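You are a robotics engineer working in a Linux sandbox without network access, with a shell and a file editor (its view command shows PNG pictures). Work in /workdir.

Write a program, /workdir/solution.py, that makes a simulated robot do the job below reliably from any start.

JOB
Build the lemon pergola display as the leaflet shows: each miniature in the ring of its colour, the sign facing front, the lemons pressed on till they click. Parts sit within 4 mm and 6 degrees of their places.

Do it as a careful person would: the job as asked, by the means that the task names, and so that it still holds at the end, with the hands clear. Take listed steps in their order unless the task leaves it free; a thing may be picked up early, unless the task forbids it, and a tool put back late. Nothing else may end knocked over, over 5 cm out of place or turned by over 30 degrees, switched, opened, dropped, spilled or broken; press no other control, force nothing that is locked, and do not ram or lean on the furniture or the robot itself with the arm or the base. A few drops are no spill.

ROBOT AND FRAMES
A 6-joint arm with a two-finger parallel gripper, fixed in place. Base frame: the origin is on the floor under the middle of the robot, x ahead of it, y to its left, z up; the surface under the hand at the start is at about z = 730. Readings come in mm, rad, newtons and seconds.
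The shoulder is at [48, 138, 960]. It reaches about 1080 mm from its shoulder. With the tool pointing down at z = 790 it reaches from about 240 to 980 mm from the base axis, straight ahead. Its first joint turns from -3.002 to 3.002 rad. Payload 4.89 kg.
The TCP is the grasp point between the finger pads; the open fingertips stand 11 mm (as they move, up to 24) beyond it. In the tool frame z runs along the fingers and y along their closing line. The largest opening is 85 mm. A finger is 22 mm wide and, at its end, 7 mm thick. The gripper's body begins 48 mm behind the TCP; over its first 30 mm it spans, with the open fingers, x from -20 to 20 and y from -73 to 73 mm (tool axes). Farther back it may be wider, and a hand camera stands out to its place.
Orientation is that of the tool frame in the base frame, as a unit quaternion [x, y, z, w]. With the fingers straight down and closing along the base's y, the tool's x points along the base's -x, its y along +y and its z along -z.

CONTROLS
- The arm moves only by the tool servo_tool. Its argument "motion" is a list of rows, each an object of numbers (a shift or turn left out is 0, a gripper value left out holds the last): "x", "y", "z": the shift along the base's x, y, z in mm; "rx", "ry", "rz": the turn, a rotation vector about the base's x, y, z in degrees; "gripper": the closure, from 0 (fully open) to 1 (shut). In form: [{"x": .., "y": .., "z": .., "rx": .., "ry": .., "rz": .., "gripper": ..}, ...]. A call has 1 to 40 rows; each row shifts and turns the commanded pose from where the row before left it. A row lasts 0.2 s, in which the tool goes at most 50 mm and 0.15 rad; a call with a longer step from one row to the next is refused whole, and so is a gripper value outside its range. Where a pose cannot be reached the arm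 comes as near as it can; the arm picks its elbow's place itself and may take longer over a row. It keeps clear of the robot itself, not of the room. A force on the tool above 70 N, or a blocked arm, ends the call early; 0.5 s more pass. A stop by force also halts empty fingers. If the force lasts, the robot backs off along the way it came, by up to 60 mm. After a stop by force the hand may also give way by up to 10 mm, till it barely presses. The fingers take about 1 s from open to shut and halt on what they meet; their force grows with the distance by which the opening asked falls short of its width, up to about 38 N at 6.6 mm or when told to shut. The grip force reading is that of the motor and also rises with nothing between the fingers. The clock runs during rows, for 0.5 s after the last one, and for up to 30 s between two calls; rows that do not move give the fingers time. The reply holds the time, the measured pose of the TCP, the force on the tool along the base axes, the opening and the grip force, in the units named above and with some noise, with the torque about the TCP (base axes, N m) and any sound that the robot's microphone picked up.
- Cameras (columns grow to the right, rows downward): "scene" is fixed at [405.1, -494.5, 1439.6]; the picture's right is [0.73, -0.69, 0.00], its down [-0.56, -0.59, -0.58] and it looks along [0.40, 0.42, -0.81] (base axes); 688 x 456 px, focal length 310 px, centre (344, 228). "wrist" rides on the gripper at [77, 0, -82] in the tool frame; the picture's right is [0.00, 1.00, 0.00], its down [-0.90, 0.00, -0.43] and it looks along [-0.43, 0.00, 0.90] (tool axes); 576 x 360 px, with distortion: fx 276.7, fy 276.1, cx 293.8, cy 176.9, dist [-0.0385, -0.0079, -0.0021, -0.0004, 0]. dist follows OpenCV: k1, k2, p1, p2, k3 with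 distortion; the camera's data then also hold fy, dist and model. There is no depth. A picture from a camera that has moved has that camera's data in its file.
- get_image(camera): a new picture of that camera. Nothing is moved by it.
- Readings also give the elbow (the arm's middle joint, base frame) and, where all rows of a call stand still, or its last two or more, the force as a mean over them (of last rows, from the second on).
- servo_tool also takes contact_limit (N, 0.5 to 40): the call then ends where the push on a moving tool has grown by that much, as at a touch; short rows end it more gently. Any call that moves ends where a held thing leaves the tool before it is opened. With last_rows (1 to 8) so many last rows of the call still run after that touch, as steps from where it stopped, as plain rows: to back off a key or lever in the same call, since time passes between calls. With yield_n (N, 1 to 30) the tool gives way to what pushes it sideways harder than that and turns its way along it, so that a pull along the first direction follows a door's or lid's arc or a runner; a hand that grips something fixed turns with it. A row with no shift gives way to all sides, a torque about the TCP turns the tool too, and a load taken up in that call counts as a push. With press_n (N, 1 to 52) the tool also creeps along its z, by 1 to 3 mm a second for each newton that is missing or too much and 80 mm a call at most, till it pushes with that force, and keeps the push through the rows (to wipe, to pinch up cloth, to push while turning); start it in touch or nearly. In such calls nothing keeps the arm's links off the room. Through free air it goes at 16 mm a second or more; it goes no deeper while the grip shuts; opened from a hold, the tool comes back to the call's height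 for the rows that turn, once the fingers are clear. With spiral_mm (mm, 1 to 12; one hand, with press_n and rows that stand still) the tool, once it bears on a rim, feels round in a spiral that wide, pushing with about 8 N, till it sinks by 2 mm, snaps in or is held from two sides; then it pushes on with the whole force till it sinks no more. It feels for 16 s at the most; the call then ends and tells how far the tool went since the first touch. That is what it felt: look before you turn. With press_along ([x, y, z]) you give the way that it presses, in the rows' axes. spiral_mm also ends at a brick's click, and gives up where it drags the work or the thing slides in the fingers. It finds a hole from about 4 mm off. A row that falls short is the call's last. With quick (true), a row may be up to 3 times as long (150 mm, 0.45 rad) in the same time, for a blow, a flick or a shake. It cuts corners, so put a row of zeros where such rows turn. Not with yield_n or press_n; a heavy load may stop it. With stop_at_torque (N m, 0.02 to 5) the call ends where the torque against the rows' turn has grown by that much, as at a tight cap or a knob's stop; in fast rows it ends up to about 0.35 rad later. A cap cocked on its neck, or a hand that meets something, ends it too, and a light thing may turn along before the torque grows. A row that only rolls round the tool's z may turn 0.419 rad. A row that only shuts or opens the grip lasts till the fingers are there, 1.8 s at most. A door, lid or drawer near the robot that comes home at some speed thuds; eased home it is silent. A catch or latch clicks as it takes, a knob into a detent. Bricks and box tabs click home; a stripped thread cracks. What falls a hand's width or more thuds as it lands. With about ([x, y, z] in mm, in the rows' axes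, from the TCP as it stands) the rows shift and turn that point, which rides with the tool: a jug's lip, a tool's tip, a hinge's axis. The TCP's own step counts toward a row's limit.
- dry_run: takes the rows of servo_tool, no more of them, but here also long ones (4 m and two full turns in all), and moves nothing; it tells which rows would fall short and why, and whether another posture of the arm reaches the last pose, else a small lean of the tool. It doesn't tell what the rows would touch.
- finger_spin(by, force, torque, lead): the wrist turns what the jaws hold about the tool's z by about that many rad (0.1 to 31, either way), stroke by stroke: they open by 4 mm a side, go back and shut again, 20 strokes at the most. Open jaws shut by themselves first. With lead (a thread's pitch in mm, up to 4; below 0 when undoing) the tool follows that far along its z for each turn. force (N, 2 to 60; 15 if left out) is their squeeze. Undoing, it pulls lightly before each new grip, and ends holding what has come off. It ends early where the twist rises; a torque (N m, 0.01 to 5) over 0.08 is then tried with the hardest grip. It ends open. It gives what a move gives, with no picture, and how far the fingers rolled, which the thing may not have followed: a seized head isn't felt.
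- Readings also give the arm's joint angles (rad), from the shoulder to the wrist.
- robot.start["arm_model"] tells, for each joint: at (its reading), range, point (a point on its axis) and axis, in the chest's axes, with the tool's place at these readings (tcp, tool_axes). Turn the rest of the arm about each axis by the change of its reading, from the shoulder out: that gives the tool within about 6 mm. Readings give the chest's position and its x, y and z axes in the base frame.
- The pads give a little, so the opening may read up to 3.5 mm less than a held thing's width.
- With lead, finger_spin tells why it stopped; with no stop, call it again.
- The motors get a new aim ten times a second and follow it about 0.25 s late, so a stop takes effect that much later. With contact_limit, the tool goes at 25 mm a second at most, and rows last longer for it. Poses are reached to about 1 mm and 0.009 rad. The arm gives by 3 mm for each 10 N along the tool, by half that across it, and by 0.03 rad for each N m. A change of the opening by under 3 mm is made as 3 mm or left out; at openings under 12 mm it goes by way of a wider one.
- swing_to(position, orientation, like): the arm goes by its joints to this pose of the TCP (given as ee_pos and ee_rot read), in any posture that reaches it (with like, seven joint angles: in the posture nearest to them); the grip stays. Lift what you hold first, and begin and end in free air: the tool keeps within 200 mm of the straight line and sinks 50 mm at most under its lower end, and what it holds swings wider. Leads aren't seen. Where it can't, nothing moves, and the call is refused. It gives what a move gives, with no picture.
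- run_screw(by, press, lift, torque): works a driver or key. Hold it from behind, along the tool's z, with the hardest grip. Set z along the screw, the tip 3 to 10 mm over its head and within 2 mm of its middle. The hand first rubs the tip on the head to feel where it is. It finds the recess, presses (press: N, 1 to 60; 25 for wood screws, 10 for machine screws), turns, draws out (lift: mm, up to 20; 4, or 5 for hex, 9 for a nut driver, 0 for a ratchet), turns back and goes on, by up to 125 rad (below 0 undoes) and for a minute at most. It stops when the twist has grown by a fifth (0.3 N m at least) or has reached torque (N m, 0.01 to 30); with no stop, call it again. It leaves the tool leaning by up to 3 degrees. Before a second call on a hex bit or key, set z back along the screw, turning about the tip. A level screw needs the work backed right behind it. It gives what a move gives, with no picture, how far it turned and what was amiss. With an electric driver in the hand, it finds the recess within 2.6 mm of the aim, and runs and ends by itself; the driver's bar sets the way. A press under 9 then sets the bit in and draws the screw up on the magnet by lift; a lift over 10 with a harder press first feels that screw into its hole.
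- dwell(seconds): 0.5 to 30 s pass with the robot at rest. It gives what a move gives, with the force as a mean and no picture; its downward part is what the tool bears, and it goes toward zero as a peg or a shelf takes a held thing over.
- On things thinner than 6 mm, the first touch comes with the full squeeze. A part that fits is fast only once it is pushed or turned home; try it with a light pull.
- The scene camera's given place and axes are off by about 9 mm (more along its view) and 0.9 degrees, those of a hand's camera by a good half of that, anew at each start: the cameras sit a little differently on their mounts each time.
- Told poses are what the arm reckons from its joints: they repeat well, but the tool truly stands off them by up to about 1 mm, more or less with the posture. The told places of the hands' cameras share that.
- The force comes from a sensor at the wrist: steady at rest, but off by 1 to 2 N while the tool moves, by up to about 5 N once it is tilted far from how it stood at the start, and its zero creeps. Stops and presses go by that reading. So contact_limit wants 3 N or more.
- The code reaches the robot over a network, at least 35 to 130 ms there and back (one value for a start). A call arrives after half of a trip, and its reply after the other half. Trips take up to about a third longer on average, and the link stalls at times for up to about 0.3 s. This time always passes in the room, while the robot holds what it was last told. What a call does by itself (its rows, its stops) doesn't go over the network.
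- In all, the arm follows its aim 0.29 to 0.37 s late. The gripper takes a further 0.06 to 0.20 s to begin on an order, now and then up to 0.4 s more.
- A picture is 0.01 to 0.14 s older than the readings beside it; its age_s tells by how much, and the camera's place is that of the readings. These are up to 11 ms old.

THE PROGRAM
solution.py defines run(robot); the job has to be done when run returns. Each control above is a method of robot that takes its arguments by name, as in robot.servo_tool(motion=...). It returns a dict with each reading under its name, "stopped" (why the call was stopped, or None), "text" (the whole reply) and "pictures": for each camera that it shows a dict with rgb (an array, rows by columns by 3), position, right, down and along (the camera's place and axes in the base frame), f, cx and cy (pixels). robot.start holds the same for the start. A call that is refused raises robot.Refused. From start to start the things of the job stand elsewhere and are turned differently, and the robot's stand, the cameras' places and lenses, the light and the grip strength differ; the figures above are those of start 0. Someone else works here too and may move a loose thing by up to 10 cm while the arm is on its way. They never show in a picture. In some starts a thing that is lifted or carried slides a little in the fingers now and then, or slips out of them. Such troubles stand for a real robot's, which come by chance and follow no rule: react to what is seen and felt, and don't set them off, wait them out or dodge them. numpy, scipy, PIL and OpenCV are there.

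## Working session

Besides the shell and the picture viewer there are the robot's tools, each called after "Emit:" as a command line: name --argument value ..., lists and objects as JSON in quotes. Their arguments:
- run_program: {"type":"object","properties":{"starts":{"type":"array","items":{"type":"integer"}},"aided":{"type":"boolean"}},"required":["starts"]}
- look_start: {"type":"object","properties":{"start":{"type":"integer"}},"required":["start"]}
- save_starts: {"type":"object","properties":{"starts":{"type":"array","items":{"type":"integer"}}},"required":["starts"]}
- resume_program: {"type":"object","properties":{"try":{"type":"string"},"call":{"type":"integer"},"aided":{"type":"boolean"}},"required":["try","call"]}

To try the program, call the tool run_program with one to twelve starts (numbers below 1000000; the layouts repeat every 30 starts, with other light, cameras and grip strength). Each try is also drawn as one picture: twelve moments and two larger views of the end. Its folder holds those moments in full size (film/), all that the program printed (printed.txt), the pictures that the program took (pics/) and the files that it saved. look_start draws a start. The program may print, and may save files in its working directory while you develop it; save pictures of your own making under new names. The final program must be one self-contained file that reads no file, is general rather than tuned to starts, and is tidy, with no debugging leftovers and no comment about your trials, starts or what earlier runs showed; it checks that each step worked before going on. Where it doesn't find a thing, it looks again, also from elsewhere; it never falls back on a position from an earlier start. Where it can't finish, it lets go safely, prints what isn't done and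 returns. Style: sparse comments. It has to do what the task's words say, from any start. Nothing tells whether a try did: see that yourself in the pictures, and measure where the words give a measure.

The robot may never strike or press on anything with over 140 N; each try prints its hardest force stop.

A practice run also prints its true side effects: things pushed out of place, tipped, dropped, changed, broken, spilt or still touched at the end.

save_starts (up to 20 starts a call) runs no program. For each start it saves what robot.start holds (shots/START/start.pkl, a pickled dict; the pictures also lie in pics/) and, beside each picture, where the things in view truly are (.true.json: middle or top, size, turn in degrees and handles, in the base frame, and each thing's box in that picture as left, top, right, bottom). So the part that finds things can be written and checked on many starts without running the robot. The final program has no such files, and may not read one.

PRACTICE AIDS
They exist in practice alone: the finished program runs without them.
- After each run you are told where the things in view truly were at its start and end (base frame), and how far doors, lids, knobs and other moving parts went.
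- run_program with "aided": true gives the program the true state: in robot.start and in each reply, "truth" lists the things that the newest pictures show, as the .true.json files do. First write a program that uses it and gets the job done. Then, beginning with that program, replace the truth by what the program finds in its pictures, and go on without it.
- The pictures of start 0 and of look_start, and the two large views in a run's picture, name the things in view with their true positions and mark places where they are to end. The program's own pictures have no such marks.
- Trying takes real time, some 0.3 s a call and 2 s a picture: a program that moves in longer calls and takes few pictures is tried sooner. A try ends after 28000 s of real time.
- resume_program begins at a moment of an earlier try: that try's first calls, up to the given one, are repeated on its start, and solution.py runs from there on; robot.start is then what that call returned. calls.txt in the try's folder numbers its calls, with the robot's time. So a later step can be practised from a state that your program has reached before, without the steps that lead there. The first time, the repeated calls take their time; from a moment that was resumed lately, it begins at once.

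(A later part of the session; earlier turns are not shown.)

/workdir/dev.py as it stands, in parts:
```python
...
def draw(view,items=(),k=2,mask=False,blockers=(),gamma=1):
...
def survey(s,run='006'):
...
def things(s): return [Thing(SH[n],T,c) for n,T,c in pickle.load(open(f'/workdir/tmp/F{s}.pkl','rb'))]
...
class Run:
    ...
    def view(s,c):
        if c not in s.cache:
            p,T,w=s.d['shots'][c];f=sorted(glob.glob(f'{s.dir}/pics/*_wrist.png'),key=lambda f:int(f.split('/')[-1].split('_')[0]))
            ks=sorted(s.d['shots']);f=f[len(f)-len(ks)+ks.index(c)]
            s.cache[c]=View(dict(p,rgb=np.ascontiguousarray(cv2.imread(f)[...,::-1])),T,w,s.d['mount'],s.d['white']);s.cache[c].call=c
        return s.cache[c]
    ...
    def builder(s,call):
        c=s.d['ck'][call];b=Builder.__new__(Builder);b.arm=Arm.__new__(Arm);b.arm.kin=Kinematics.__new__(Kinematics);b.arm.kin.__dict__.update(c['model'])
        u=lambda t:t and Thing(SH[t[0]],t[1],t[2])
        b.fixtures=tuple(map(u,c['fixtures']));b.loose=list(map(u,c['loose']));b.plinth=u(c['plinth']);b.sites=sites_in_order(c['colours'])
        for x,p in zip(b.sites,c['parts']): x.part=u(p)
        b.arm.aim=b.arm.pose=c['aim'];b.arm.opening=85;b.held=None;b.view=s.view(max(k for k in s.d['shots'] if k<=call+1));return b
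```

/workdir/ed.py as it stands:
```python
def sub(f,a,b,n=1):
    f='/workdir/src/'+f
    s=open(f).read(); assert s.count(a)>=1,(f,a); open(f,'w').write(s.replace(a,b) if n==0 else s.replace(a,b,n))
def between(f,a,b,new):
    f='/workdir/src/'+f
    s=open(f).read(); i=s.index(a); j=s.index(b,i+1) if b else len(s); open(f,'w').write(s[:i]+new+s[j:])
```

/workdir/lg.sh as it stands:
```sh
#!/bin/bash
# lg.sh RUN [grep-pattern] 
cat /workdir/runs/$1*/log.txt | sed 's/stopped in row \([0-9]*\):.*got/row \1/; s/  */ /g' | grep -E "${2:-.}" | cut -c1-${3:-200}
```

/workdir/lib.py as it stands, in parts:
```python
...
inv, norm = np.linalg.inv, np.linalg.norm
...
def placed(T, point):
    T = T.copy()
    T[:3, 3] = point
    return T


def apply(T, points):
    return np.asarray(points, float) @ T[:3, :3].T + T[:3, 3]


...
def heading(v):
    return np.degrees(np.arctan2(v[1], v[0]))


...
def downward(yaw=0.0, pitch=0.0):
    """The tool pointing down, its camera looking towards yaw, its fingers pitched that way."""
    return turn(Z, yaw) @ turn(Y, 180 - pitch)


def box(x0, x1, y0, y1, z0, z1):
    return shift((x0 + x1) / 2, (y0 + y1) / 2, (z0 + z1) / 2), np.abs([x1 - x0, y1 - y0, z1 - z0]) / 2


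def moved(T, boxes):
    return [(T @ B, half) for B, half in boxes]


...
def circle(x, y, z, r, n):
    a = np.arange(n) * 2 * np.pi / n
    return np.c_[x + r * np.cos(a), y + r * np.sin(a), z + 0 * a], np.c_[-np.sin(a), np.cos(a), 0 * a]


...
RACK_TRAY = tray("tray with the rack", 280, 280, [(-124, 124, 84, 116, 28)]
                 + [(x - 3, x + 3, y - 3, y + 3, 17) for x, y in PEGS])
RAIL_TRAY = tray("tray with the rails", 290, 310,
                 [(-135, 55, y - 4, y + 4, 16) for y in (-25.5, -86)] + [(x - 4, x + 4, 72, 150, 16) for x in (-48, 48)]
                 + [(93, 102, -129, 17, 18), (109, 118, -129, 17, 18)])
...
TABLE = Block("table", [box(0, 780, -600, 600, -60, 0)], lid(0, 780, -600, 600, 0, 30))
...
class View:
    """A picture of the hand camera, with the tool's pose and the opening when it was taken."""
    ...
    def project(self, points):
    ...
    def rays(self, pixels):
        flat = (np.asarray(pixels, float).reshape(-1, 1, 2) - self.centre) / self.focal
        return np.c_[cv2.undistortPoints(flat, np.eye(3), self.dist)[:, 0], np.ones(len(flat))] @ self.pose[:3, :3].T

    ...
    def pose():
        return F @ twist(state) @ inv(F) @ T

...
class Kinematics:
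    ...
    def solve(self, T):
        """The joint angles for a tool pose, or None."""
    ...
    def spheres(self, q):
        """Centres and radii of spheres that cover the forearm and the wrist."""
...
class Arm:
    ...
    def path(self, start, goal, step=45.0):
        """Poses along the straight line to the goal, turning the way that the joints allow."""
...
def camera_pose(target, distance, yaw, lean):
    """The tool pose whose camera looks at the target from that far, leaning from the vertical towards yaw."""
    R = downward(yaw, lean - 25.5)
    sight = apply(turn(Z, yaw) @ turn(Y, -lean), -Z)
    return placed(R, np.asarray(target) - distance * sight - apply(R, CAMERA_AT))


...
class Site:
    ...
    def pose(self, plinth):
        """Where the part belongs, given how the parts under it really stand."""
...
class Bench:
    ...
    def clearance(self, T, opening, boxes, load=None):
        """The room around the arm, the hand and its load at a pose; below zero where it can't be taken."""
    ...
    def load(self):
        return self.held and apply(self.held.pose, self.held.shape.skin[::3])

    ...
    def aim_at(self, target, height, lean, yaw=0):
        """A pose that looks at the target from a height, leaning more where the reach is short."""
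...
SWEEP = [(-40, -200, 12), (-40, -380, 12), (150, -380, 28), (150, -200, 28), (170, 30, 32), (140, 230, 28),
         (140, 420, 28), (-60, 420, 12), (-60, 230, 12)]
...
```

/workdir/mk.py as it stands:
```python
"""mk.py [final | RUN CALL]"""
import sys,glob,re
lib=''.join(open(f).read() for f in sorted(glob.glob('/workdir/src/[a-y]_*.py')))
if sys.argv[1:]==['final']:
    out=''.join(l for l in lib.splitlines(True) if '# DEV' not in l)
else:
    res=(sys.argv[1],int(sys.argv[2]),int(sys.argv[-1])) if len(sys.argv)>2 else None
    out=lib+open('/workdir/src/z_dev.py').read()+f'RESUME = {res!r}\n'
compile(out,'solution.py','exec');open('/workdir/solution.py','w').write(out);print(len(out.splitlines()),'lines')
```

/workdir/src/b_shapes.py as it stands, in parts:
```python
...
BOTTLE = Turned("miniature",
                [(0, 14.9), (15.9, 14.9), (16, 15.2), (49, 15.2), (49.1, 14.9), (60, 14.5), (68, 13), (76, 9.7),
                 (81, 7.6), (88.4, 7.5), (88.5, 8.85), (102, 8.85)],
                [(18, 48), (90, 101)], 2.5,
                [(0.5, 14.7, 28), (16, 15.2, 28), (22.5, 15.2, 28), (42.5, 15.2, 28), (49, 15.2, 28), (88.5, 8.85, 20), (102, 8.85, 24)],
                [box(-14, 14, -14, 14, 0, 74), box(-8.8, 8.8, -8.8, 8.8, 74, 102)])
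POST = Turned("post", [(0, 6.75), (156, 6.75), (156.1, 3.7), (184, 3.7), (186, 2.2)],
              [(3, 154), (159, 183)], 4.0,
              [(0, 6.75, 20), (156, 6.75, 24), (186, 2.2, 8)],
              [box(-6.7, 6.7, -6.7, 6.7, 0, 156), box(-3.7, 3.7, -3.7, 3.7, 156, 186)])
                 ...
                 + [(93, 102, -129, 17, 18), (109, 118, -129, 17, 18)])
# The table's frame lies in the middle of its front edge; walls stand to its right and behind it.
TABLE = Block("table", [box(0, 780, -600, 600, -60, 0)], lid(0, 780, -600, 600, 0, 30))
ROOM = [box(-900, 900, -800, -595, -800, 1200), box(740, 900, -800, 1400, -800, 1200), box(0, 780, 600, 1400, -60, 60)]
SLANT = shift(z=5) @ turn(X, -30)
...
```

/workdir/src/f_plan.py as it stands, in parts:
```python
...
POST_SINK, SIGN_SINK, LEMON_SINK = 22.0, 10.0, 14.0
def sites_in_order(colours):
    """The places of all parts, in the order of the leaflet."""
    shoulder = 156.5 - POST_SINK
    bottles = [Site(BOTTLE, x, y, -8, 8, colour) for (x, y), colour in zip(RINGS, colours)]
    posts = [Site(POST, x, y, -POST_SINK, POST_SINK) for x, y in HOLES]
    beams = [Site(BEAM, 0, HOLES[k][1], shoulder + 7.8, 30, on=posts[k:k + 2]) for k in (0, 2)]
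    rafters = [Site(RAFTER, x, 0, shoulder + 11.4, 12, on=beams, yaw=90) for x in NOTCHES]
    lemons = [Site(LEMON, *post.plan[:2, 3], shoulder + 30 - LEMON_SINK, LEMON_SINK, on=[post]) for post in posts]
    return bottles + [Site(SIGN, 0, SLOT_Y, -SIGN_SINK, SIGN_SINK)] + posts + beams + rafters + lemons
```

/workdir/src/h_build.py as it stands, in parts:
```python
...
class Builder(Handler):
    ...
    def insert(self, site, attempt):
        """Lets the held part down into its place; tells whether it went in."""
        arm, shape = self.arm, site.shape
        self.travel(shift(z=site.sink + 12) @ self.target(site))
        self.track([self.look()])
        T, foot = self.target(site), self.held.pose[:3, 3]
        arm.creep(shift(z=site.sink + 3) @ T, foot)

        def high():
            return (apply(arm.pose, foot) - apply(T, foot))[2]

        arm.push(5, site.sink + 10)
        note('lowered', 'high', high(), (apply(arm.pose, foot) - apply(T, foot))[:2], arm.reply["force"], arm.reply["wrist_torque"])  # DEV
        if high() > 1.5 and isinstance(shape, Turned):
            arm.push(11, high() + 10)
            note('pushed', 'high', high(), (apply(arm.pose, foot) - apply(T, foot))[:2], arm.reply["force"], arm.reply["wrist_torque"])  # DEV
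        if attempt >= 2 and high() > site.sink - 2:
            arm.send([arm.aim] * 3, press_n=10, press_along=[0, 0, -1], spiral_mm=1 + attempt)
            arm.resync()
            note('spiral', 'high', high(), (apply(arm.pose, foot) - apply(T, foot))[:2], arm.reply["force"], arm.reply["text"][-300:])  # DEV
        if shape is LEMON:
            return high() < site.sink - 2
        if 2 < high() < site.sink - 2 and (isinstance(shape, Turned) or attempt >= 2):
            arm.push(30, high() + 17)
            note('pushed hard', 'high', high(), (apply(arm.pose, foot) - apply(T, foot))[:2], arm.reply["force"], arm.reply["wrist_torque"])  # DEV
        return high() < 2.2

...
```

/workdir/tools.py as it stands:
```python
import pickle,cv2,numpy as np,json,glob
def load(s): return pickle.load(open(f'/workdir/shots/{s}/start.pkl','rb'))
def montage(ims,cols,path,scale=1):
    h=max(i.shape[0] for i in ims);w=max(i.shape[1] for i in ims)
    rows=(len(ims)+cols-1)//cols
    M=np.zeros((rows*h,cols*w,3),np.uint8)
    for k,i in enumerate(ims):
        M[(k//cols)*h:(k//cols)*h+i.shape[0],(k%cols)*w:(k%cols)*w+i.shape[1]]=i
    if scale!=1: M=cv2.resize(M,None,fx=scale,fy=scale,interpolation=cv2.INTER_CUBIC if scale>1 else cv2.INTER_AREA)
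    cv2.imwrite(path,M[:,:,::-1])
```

View /workdir/tmp/a.png

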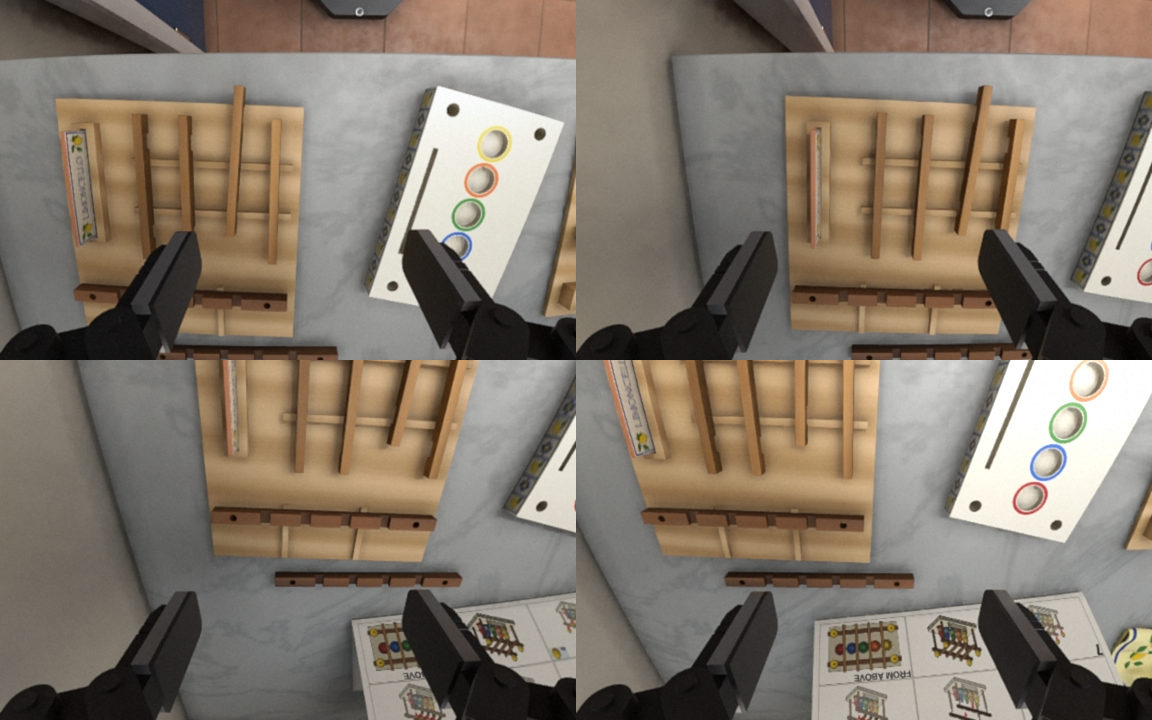

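View /workdir/tmp/b.png

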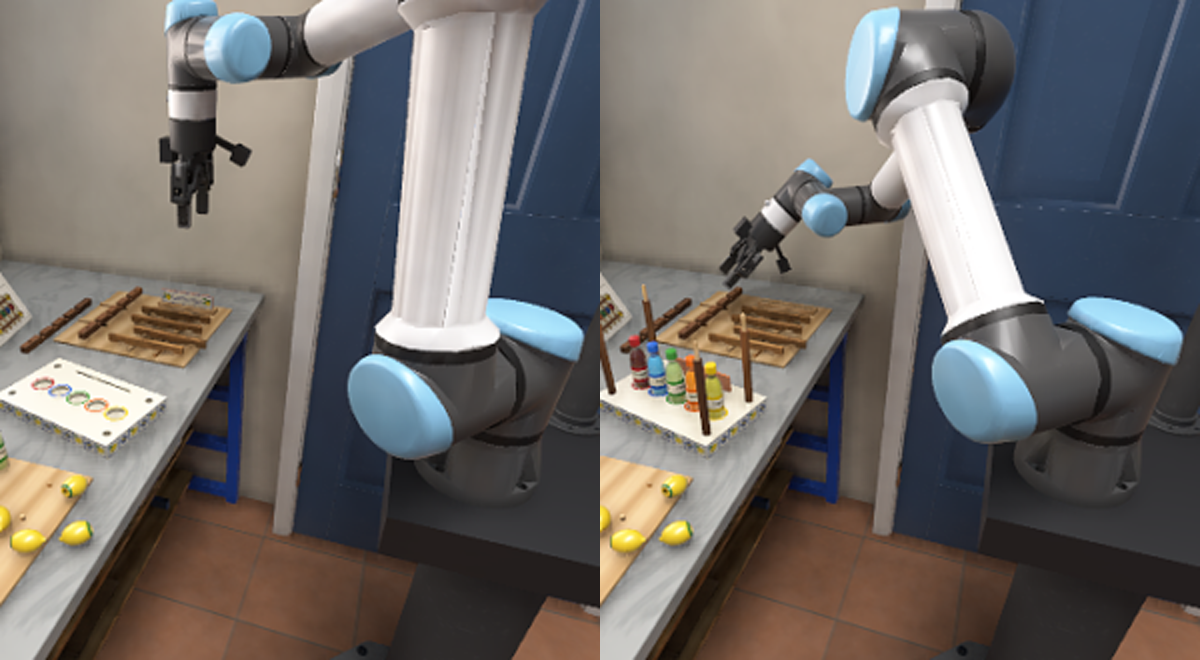

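Emit:
resume_program --try "015_start9" --call 463

```text
start 9: the program ran to its end; ended at 853 s after 1 calls; force stops 0; side effects: none; picture: runs/017_start9/film.png
truly, at the start (base frame, mm): tiled pergola plinth middle [683.0, -33.0, 744.0], turned -13.0 degrees; chestnut post middle [809.0, 371.0, 831.0], turned -89.0 degrees; chestnut post middle [810.0, 303.0, 831.0], turned -89.0 degrees; chestnut post middle [811.0, 235.0, 831.0], turned -89.0 degrees; chestnut post middle [812.0, 167.0, 831.0], turned -89.0 degrees; notched beam middle [898.0, -309.0, 738.0], turned 89.0 degrees; notched beam middle [795.0, -379.0, 754.0], turned -93.0 degrees; pergola rafter middle [658.0, -257.0, 754.0], turned -93.0 degrees; pergola rafter middle [623.0, -301.0, 754.0], turned -96.0 degrees; pergola rafter middle [653.0, -357.0, 754.0], turned -93.0 degrees; pergola rafter middle [651.0, -407.0, 754.0], turned -93.0 degrees; lemon display miniature middle [716.0, 210.0, 789.0], turned -76.0 degrees; melon display miniature middle [713.0, 381.0, 789.0], turned -109.0 degrees; pistachio display miniature middle [717.0, 153.0, 789.0], turned -65.0 degrees; aniseed display miniature middle [715.0, 267.0, 789.0], turned -87.0 degrees; berry display miniature middle [714.0, 324.0, 789.0], turned -98.0 degrees
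truly, at the end (base frame, mm): tiled pergola plinth middle [683.0, -33.0, 744.0], turned -13.0 degrees; chestnut post middle [777.0, -112.0, 829.0], turned -118.0 degrees; chestnut post middle [563.0, -61.0, 829.0], turned -132.0 degrees; chestnut post middle [802.0, -6.0, 829.0], turned -118.0 degrees; chestnut post middle [589.0, 46.0, 829.0], turned -88.0 degrees; notched beam middle [696.0, 21.0, 901.0], turned 166.0 degrees; notched beam middle [670.0, -86.0, 901.0], turned -13.0 degrees; pergola rafter middle [613.0, -16.0, 905.0], turned 167.0 degrees; pergola rafter middle [660.0, -28.0, 905.0], turned 167.0 degrees; pergola rafter middle [707.0, -38.0, 905.0], turned 166.0 degrees; pergola rafter middle [651.0, -407.0, 754.0], turned -93.0 degrees; lemon display miniature middle [600.0, -9.0, 801.0], turned -104.0 degrees; melon display miniature middle [641.0, -18.0, 801.0], turned -138.0 degrees; pistachio display miniature middle [683.0, -29.0, 801.0], turned -78.0 degrees; aniseed display miniature middle [725.0, -39.0, 801.0], turned -116.0 degrees; berry display miniature middle [768.0, -48.0, 801.0], turned -126.0 degrees
t: 851.8
ee_pos: [612.6, -489.2, 883.5]
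ee_rot: [0.974, -0.224, -0.043, -0.005]
force: [0.5, -1.1, 0.6]
wrist_torque: [0.17, 0.05, -0.01]
gripper_width: 85.1
grip_force: 0.2
joint angles: [-0.892, 0.724, 0.0, 1.229, 1.88, 1.616, 2.702]
elbow: [241.9, -215.0, 1278.0]
joints allow a turn about the tool's z of: [0.349, -5.76]
the forearm leant on something, up to 51 N
chest position: [0.1, -0.1, 960.0]
chest axes: [[1.0, 0.0, 0.0], [0.0, 1.0, 0.0], [0.0, 0.0, 1.0]]
hardest press of base, trunk or arm so far: 77 N
stops so far: 4
stopped in row 16: the arm was blocked; the commanded pose is now the measured one
t: 852.9
ee_pos: [612.8, -489.0, 883.5]
ee_rot: [0.974, -0.223, -0.042, -0.005]
force: [0.5, -1.1, 0.6]
mean force: [0.54, -1.12, 0.63]
wrist_torque: [0.17, 0.05, -0.02]
gripper_width: 85.1
grip_force: 0.1
joint angles: [-0.892, 0.724, 0.0, 1.229, 1.88, 1.614, 2.702]
elbow: [241.9, -215.0, 1278.0]
chest position: [0.1, -0.1, 960.0]
chest axes: [[1.0, 0.0, 0.0], [0.0, 1.0, 0.0], [0.0, 0.0, 1.0]]
hardest press of base, trunk or arm so far: 77 N
stops so far: 4
```

```bash
cd /workdir && python3 - <<'E'
from dev import *
r=Run('015');b=r.builder(264);k=b.arm.kin
for q in ([-0.901, 0.824, 1.44, 2.403, 0.794, -1.389],[-0.892, 0.724, 1.229, 1.88, 1.616, 2.702]):
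    c,rad=k.spheres(np.array(q));print(apply(inv(b.fixtures[0].pose),c[7:11]),rad[7:11])
# triangulate the door frame from the sweeps: draw candidate vertical lines
ims=[]
for c in (13,15):
    v=r.view(c);im=draw(v,[],2)
    T=b.fixtures[0].pose
    for (x,y),col in (((-60,-600),(255,0,0)),((-60,-560),(0,255,0)),((-60,-510),(0,0,255)),((-130,-600),(255,255,0))):
        P=apply(T,[(x,y,z) for z in np.linspace(-730,300,200)])
        for u in v.project(P): cv2.circle(im,tuple(int(a) for a in u*2),1,col,-1)
    ims.append(im[:200,:700])
cv2.imwrite('tmp/a.png',np.vstack(ims)[...,::-1])
import json,glob
for s in range(10):
    p=pickle.load(open(f'shots/{s}/start.pkl','rb'));print(s,np.round(p['pictures']['scene']['position']),np.round(p['pictures']['scene']['along'],2))
E
```

```text
[[ -81.56 -408.59  299.82]
 [ -58.16 -438.14  268.51]
 [ -84.41 -458.93  268.51]
 [ -51.6  -432.94  268.51]] [50 50 52 52]
[[ -62.42 -424.07  420.77]
 [ -33.87 -459.45  402.5 ]
 [ -59.94 -480.48  402.5 ]
 [ -27.36 -454.2   402.5 ]] [50 50 52 52]
0 [ 405. -494. 1440.] [ 0.4   0.42 -0.81]
1 [  55.  640. 1444.] [ 0.42 -0.8  -0.43]
2 [ 407.  642. 1283.] [ 0.54 -0.65 -0.54]
3 [  54.  641. 1442.] [ 0.32 -0.68 -0.66]
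4 [ 226.  639. 1286.] [ 0.46 -0.83 -0.32]
5 [  58.  644. 1281.] [ 0.59 -0.45 -0.68]
6 [ 225.  643. 1441.] [ 0.37 -0.57 -0.73]
7 [ 225.  494. 1440.] [ 0.41 -0.47 -0.78]
8 [ 228.  644. 1282.] [ 0.61 -0.5  -0.62]
9 [ 224.  640. 1283.] [ 0.27 -0.78 -0.56]
```

View /workdir/tmp/a.png

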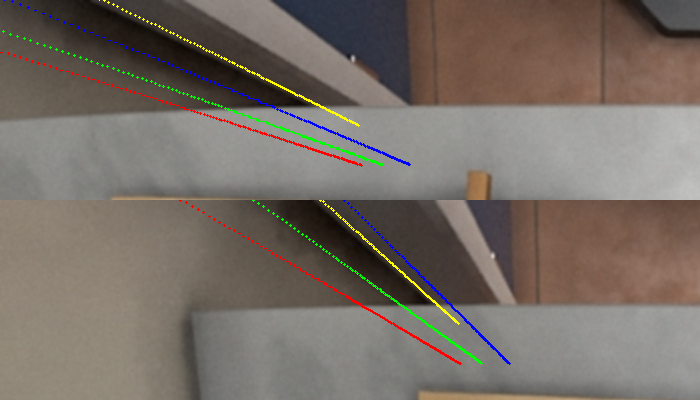

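```bash
cd /workdir && python3 - <<'E'
from dev import *
r=Run('015');b=r.builder(264);T=b.fixtures[0].pose
def corner(px):
    A=[];B=[]
    for c,u in px:
        v=r.view(c);d=v.rays(np.array([u])/2)[0][:2];n=np.array([-d[1],d[0]]);A.append(n);B.append(n@v.eye[:2])
    return np.linalg.solve(A,B)-T[:2,3]
print(corner([(13,(260,58)),(15,(470,52))]),corner([(13,(315,45)),(15,(488,48))]))
ims=[cv2.resize(r.view(c).rgb[:70,x:x+200],None,fx=6,fy=6,interpolation=cv2.INTER_CUBIC) for c,x in ((13,30),(15,110))]
cv2.imwrite('tmp/a.png',(255*(np.vstack(ims)[...,::-1]/255.)**.6).astype(np.uint8))
E
```

```text
[ -79.94 -469.47] [-130.69 -478.16]
```

View /workdir/tmp/a.png

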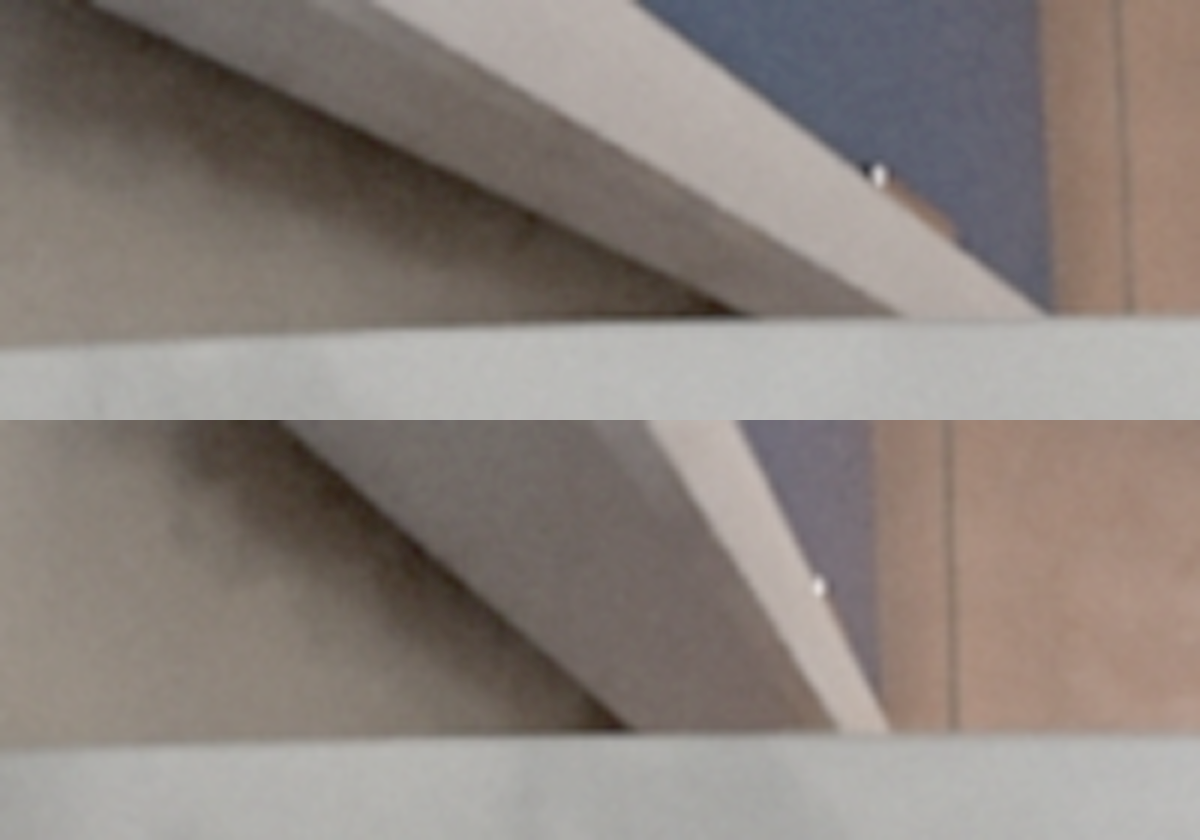

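```bash
cd /workdir && python3 - <<'E'
from dev import *
r=Run('015');b=r.builder(264);T=b.fixtures[0].pose
def corner(a,c):
    A=[];B=[]
    for c,u in ((13,(a[0]/6+30-.5,a[1]/6-.5)),(15,(c[0]/6+110-.5,(c[1]-420)/6-.5))):
        v=r.view(c);d=v.rays(np.array([u]))[0][:2];n=np.array([-d[1],d[0]]);A.append(n);B.append(n@v.eye[:2])
    return np.linalg.solve(A,B)-T[:2,3]
print(corner((90,0),(280,420)),corner((750,315),(640,735)))
print(corner((375,0),(645,420)),corner((900,313),(845,732)))
print(corner((640,0),(740,420)),corner((1045,313),(890,732)))
# other starts
for s in range(10):
    try:
        vs,P,tr=survey(s); F=things(s)
    except Exception as e: print(e); continue
    print(s,[t.pose[:3,3].round() for t in F if t.shape in (TABLE,RAIL_TRAY,RACK_TRAY)],P[:3,3].round(),round(heading(P[:,0])))
E
```

```text
[-126.72 -603.09] [-126.16 -602.39]
[-101.45 -485.19] [ -98.94 -481.72]
[-151.09 -486.14] [-151.64 -488.62]
0 [array([449., -92., 730.]), array([650., 225., 730.]), array([ 654., -410.,  730.])] [ 635. -128.  758.] -13
1 [array([449., -93., 730.]), array([648., 219., 730.]), array([ 647., -427.,  730.])] [631. -94. 758.] 44
2 [array([499., -93., 730.]), array([720., 222., 730.]), array([ 717., -414.,  730.])] [ 692. -116.  758.] -89
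3 [array([ 550., -143.,  730.]), array([748., 169., 730.]), array([ 774., -474.,  730.])] [ 769. -160.  758.] -2
4 [array([499., -93., 730.]), array([721., 214., 730.]), array([ 703., -412.,  730.])] [ 695. -101.  758.] 87
5 [array([449.,  58., 730.]), array([661., 370., 730.]), array([ 652., -267.,  730.])] [622.  49. 758.] -109
6 [array([499., -42., 730.]), array([701., 266., 730.]), array([ 704., -362.,  730.])] [640. -38. 758.] 83
7 [array([ 599., -144.,  730.]), array([798., 168., 730.]), array([ 793., -480.,  730.])] [ 830. -143.  757.] -89
8 [array([399.,   7., 730.]), array([585., 330., 730.]), array([ 627., -331.,  730.])] [574.   2. 758.] 135
9 [array([499., -42., 730.]), array([710., 268., 730.]), array([ 708., -374.,  730.])] [682. -33. 758.] -13
```

```bash
cd /workdir && python3 - <<'E'
from dev import *
ims=[]
for s in (0,1,3,4,5,8):
    p=pickle.load(open(f'shots/{s}/start.pkl','rb'))['pictures']['scene']
    v=View(p,np.eye(4),85,np.eye(4),220.)
    T=[t for t in things(s) if t.shape is TABLE][0].pose
    im=np.ascontiguousarray(v.rgb.copy())
    for (x,y),col in (((-100,-483),(255,0,0)),((0,-600),(0,255,0)),((780,-600),(0,255,0)),((740,0),(255,0,255))):
        for u in v.project(apply(T,[(x,y,z) for z in np.linspace(-730 if x<0 else 0,600,100)])): cv2.circle(im,tuple(int(a) for a in u),1,col,-1)
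    ims.append(cv2.resize(im,(600,398)))
cv2.imwrite('tmp/a.png',np.vstack([np.hstack(ims[i:i+2]) for i in (0,2,4)])[...,::-1])
E
```

```text
(no output)
```

View /workdir/tmp/a.png

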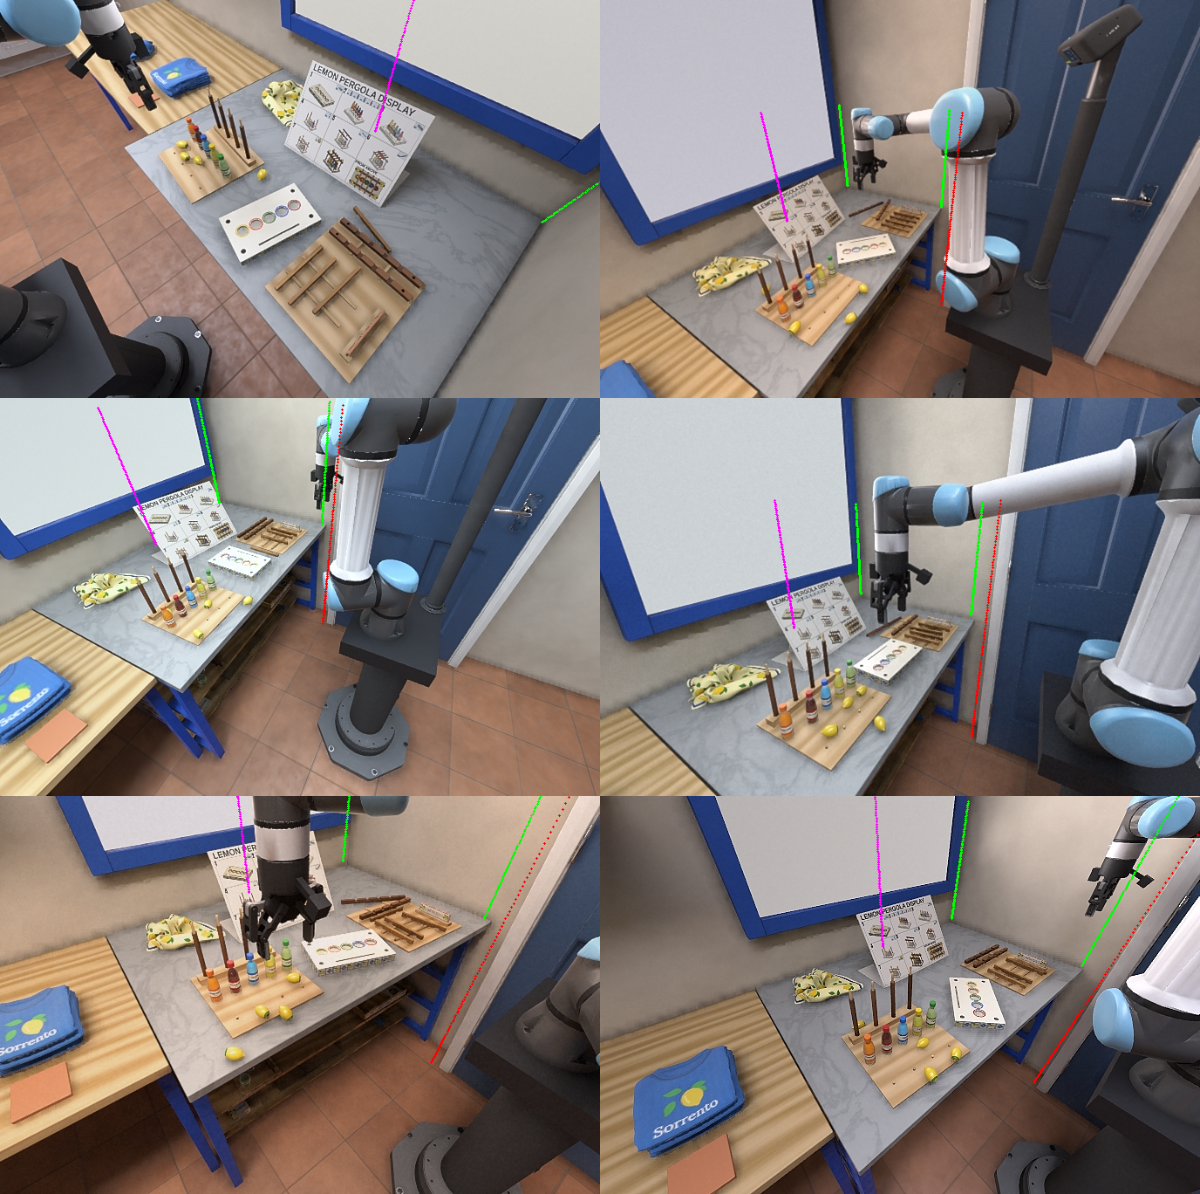

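```bash
cd /workdir && python3 - <<'E'
from ed import *
sub('b_shapes.py','''# The table's frame lies in the middle of its front edge; walls stand to its right and behind it.
''','''# The table's frame lies in the middle of its front edge. Walls stand to its right and behind it,
# a door stands out from the right wall, and another table adjoins it on the left.
''')
sub('b_shapes.py','''ROOM = [box(-900, 900, -800, -595, -800, 1200), box(740, 900, -800, 1400, -800, 1200), box(0, 780, 600, 1400, -60, 60)]''',
'''ROOM = [box(-1200, 900, -800, -595, -800, 1400), box(740, 900, -800, 1400, -800, 1400),
        box(-1200, -98, -800, -480, -800, 1400), box(0, 780, 600, 1400, -60, 60)]''')
sub('b_shapes.py','''[(0, 6.75), (156, 6.75), (156.1, 3.7), (184, 3.7), (186, 2.2)]''','''[(0, 6.75), (156.8, 6.75), (156.9, 3.7), (184, 3.7), (186, 2.2)]''')
sub('b_shapes.py','(156, 6.75, 24)','(156.8, 6.75, 24)')
sub('f_plan.py','shoulder = 156.5 - POST_SINK','shoulder = 157.2 - POST_SINK')
sub('f_plan.py','shoulder + 11.4','shoulder + 11.9')
sub('f_plan.py','shoulder + 30 - LEMON_SINK','186 - POST_SINK - LEMON_SINK')
sub('h_build.py','return high() < 2.2','return high() < (2.5 if shape is BOTTLE else 3.5)')
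sub('h_build.py','if 2 < high() < site.sink - 2 and','if 2.5 < high() < site.sink - 2 and')
E
python3 - <<'E'
import sys;sys.path.insert(0,'/workdir')
from dev import *
r=Run('015');b=r.builder(264)
for s in range(10):
    vs,P,tr=survey(s);F=things(s);T=[t for t in F if t.shape is TABLE][0].pose
    room=moved(T,ROOM);out=[]
    for dx,dy,lean in SWEEP[:4]:
        A=b.aim_at(P[:3,3]-28*Z+[dx,dy,0],335,lean);out.append(b.clearance(A,85,room) if A is not None else -1)
    for distance, yaw, lean in ((230, 0, 8), (260, 0, 45), (220, -75, 20), (220, 75, 20)):
        out.append(b.clearance(camera_pose(P[:3, 3], distance, yaw, lean),85,room))
    st=pickle.load(open(f'shots/{s}/start.pkl','rb'));S=placed(downward(),st['ee_pos'])
    G=b.aim_at(np.array([690,-60,730.]),420,20)
    print(s,np.round(out),np.round(st['ee_pos']),round(min(b.clearance(Q,85,room) for Q in [S]+b.arm.path(S,G))))
E
python3 mk.py 015_start9 439 463
```

```text
0 [34. 34. 34. 34. 34. 34. 34. 34.] [ 532.  174. 1066.] 34
1 [34. 34. 34. 34. 34. 34. 34. 34.] [ 603. -116. 1078.] 34
2 [34. 34. 34. 34. 34. 34. 34. 34.] [ 588. -132. 1018.] 34
3 [34. 34. 34. 34. 34. 34. 34. 34.] [ 431. -354. 1022.] 34
4 [34. 34. 34. 34. 34. 34. 34. 34.] [ 524.  156. 1070.] 34
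5 [34. 30. 34. 34. 34. 34. 34. 34.] [ 435.  404. 1000.] 34
6 [34. 17. 34. 34. 34. 34. 34. 34.] [ 496. -139. 1011.] 34
7 [34. 34. 34. 34. 34. 34. 34. 34.] [ 304. -311.  992.] 34
8 [34. 34. 34. 34. 34. 34. 34. 34.] [ 420. -363. 1037.] 34
9 [34. 34. 34. 34. 34. 34. 34. 34.] [ 550. -262. 1024.] 34
1795 lines
```

Emit:
resume_program --try "015_start9" --call 463

```text
start 9: the program ran to its end; ended at 1438 s after 321 calls; force stops 0; side effects: pg lemon1 broken; pg lemon2 broken; pg lemon3 broken; picture: runs/018_start9/film.png
truly, at the start (base frame, mm): tiled pergola plinth middle [683.0, -33.0, 744.0], turned -13.0 degrees; chestnut post middle [809.0, 371.0, 831.0], turned -89.0 degrees; chestnut post middle [810.0, 303.0, 831.0], turned -89.0 degrees; chestnut post middle [811.0, 235.0, 831.0], turned -89.0 degrees; chestnut post middle [812.0, 167.0, 831.0], turned -89.0 degrees; notched beam middle [898.0, -309.0, 738.0], turned 89.0 degrees; notched beam middle [795.0, -379.0, 754.0], turned -93.0 degrees; pergola rafter middle [658.0, -257.0, 754.0], turned -93.0 degrees; pergola rafter middle [623.0, -301.0, 754.0], turned -96.0 degrees; pergola rafter middle [653.0, -357.0, 754.0], turned -93.0 degrees; pergola rafter middle [651.0, -407.0, 754.0], turned -93.0 degrees; lemon display miniature middle [716.0, 210.0, 789.0], turned -76.0 degrees; melon display miniature middle [713.0, 381.0, 789.0], turned -109.0 degrees; pistachio display miniature middle [717.0, 153.0, 789.0], turned -65.0 degrees; aniseed display miniature middle [715.0, 267.0, 789.0], turned -87.0 degrees; berry display miniature middle [714.0, 324.0, 789.0], turned -98.0 degrees
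truly, at the end (base frame, mm): tiled pergola plinth middle [683.0, -33.0, 744.0], turned -13.0 degrees; chestnut post middle [777.0, -112.0, 829.0], turned -117.0 degrees; chestnut post middle [563.0, -63.0, 829.0], turned -135.0 degrees; chestnut post middle [802.0, -5.0, 829.0], turned -116.0 degrees; chestnut post middle [588.0, 45.0, 829.0], turned -87.0 degrees; notched beam middle [696.0, 20.0, 901.0], turned 167.0 degrees; notched beam middle [670.0, -88.0, 901.0], turned -13.0 degrees; pergola rafter middle [612.0, -18.0, 905.0], turned 166.0 degrees; pergola rafter middle [659.0, -29.0, 905.0], turned 166.0 degrees; pergola rafter middle [706.0, -39.0, 905.0], turned 166.0 degrees; pergola rafter middle [753.0, -50.0, 905.0], turned 166.0 degrees; lemon display miniature middle [600.0, -9.0, 801.0], turned -104.0 degrees; melon display miniature middle [641.0, -19.0, 801.0], turned -137.0 degrees; pistachio display miniature middle [683.0, -29.0, 801.0], turned -78.0 degrees; aniseed display miniature middle [725.0, -39.0, 801.0], turned -116.0 degrees; berry display miniature middle [768.0, -48.0, 801.0], turned -126.0 degrees
calls 784 cpu 36
```

```bash
cd /workdir && ./lg.sh 018 | grep -v -E 'creep|track' | cut -c1-170 | head -90
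```

```text
 465 852.9 --- checkpoint 15 cpu 0.45
 469 858.6 inspect rafter [650.7 -407.1 753.4] [0.2 -0.5 0.1] tilt 1.39 merit 0.73
 469 858.6 plan 0.35 tilts 1.39 0.00 open 24 [12.0 -0.0 19.2]
 472 863.0 hover [-0.1 0.1 0.1] merit 0.77
 474 868.2 shut 9.90 [0.7 -1.5 1.2] [-0.1 0.0 0.8]
 477 875.4 in hand firm [0.1 -0.0 -0.0] [-0.0 0.0 0.1] merit 0.74
 477 875.4 in hand slid [0.2 -0.1 -1.4] [-0.0 1.1 0.0] merit 0.83
 481 881.5 lowered high 1.21 [-0.6 0.8] [1.2 -1.4 1.1] [0.2 0.1 -0.0]
 486 887.0 measure rafter [0.2 0.2 -0.2] 0.32 merit 0.84
 486 887.0 --- checkpoint 16 cpu 1.63
 490 894.1 inspect lemon [580.2 271.9 753.4] [-0.1 -0.4 0.8] tilt 85.47 merit 0.61
 490 894.1 plan 5.63 tilts 40.47 45.00 open 44 [12.0 0.0 32.0]
 493 899.2 hover [0.1 -0.1 -0.1] merit 0.41
 495 904.2 shut 29.90 [2.5 -2.3 0.6] [-0.5 0.0 -0.7]
 498 913.1 in hand firm [-0.0 0.0 0.3] [0.0 0.2 0.0] merit 0.39
 498 913.1 in hand slid [-0.3 0.1 0.6] [0.0 0.7 0.0] merit 0.44
 505 922.0 lowered high 2.67 [-0.4 0.4] [-1.5 -0.6 0.5] [0.2 -0.1 -0.1]
 506 923.3 SOUND heard: snap
 506 923.3 pushed high 1.65 [-0.6 0.3] [-1.8 -0.6 -1.6] [0.2 -0.2 -0.1]
 511 929.6 measure lemon [-0.1 0.7 1.7] 1.67 merit 0.48
 518 945.4 touch 0.59 [1.7 -1.6 1.3]
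 519 947.3 press 20 high -0.01 [1.2 -1.3 21.3] 0
 520 949.2 press 35 high -0.31 [1.3 -1.3 34.7] 0
 521 951.1 press 50 high -0.41 [1.4 -1.4 50.3] 0
 522 953.2 STOP None [1.1 -1.5 0.1]
 525 956.2 measure lemon [0.4 0.9 1.8] 1.56 merit 0.59
 532 972.5 touch 0.83 [1.3 -1.6 1.0]
 533 974.4 press 20 high 0.33 [1.3 -1.6 18.8] 0
 534 976.3 press 35 high 0.23 [1.3 -1.7 34.5] 0
 535 978.2 press 50 high 0.03 [1.9 -1.7 50.3] 0
 536 980.3 STOP None [0.9 -1.2 -0.1]
 539 982.8 measure lemon [0.5 0.5 1.8] 1.79 merit 0.61
 546 999.2 touch 1.10 [0.8 -1.9 1.1]
 547 1001.1 press 20 high 0.80 [1.2 -1.5 20.8] 0
 548 1003.0 press 35 high 0.41 [1.3 -1.7 34.4] 0
 549 1005.0 press 50 high 0.21 [1.2 -2.0 49.7] 0
 550 1007.0 STOP None [1.4 -1.7 0.3]
 550 1007.0 TROUBLE the lemon does not sit right
 568 1026.8 surveyed 3 4
 568 1026.8 --- checkpoint 16 cpu 14.00
 572 1039.7 inspect lemon [576.8 162.2 752.4] [-1.3 -6.8 -2.4] tilt 103.30 merit 0.56
 572 1039.7 plan 11.85 tilts 19.95 90.00 open 44 [17.0 0.0 20.0]
 575 1045.0 hover [0.1 -0.1 -0.1] merit 0.50
 577 1049.9 shut 29.70 [1.5 -2.4 1.5] [0.3 0.1 -0.4]
 580 1060.8 in hand firm [0.1 -0.0 0.6] [0.0 -1.3 0.0] merit 0.31
 580 1060.8 in hand slid [0.9 -0.1 -0.5] [0.0 -0.6 -0.0] merit 0.35
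 583 1063.3 SOUND heard: pop
 587 1068.4 lowered high 22.13 [-1.1 0.0] [-3.5 -3.1 -1.2] [0.1 0.0 0.5]
 588 1070.7 pushed high 7.55 [-2.7 -0.4] [-6.3 -3.1 -3.8] [0.0 0.0 0.4]
 589 1072.4 SOUND heard: crash, thud
 593 1079.8 measure lemon [0.1 -0.9 2.4] 1.07 merit 0.59
 600 1095.5 touch 1.09 [1.1 -1.5 1.3]
 601 1097.4 SOUND heard: snap
 601 1097.4 press 20 high -0.51 [1.0 -1.3 19.9] 0
 602 1099.3 press 35 high -1.00 [1.4 -1.7 34.2] 0
 603 1101.2 press 50 high -0.80 [1.6 -1.7 49.9] 0
 604 1103.3 STOP None [0.7 -1.4 0.6]
 607 1105.8 measure lemon [0.6 -0.6 2.2] 1.35 merit 0.59
 612 1120.4 touch 0.55 [1.3 -1.4 1.1]
 613 1122.3 press 20 high 0.25 [0.9 -2.0 21.1] 0
 614 1124.2 press 35 high -0.05 [1.0 -2.2 34.3] 0
 615 1126.1 press 50 high -0.25 [1.1 -2.6 50.0] 0
 616 1128.2 STOP None [1.3 -1.7 0.5]
 619 1130.8 measure lemon [0.6 -0.9 2.0] 2.09 merit 0.59
 623 1144.4 touch 1.02 [1.4 -1.7 1.3]
 624 1146.3 press 20 high 0.33 [1.2 -1.6 21.3] 0
 625 1148.2 press 35 high 0.13 [1.5 -1.7 34.6] 0
 626 1150.1 press 50 high 0.23 [1.7 -1.9 49.9] 0
 627 1152.2 STOP None [1.5 -1.8 0.3]
 627 1152.2 TROUBLE the lemon does not sit right
 645 1171.6 surveyed 2 4
 645 1171.6 --- checkpoint 16 cpu 23.47
 649 1183.0 inspect lemon [536.4 237.2 744.8] [0.7 0.7 0.9] tilt 102.11 merit 0.52
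 649 1183.0 plan 7.08 tilts 42.11 60.00 open 44 [-14.7 0.0 28.5]
 652 1188.1 hover [0.2 -0.2 -0.5] merit 0.59
 654 1193.1 shut 29.90 [0.3 -0.4 0.3] [1.3 -0.3 0.7]
 657 1201.0 in hand firm [0.1 -0.0 1.1] [-0.0 -0.3 0.0] merit 0.34
 657 1201.0 in hand slid [0.4 -0.1 0.8] [-0.0 0.5 0.1] merit 0.35
 664 1209.4 lowered high 19.50 [0.7 0.5] [2.5 2.6 2.4] [0.2 0.4 -0.1]
 665 1212.5 SOUND heard: pop
 665 1212.5 pushed high -8.04 [0.8 0.3] [3.1 4.0 6.3] [0.1 0.4 -0.1]
 667 1216.8 SOUND heard: crash
 670 1219.8 measure lemon [0.7 0.0 3.0] 1.50 merit 0.37
 676 1234.2 touch 2.08 [1.2 -1.1 1.4]
 677 1236.1 SOUND heard: snap
 677 1236.1 press 20 high 0.28 [1.0 -1.3 19.3] 0
 678 1238.0 press 35 high 0.08 [1.1 -1.1 34.9] 0
 679 1240.0 press 50 high 0.08 [1.3 -1.4 48.3] 0
 680 1242.1 STOP None [1.2 -1.5 0.2]
 683 1244.3 measure lemon [0.6 -0.2 1.5] 0.83 merit 0.61
```

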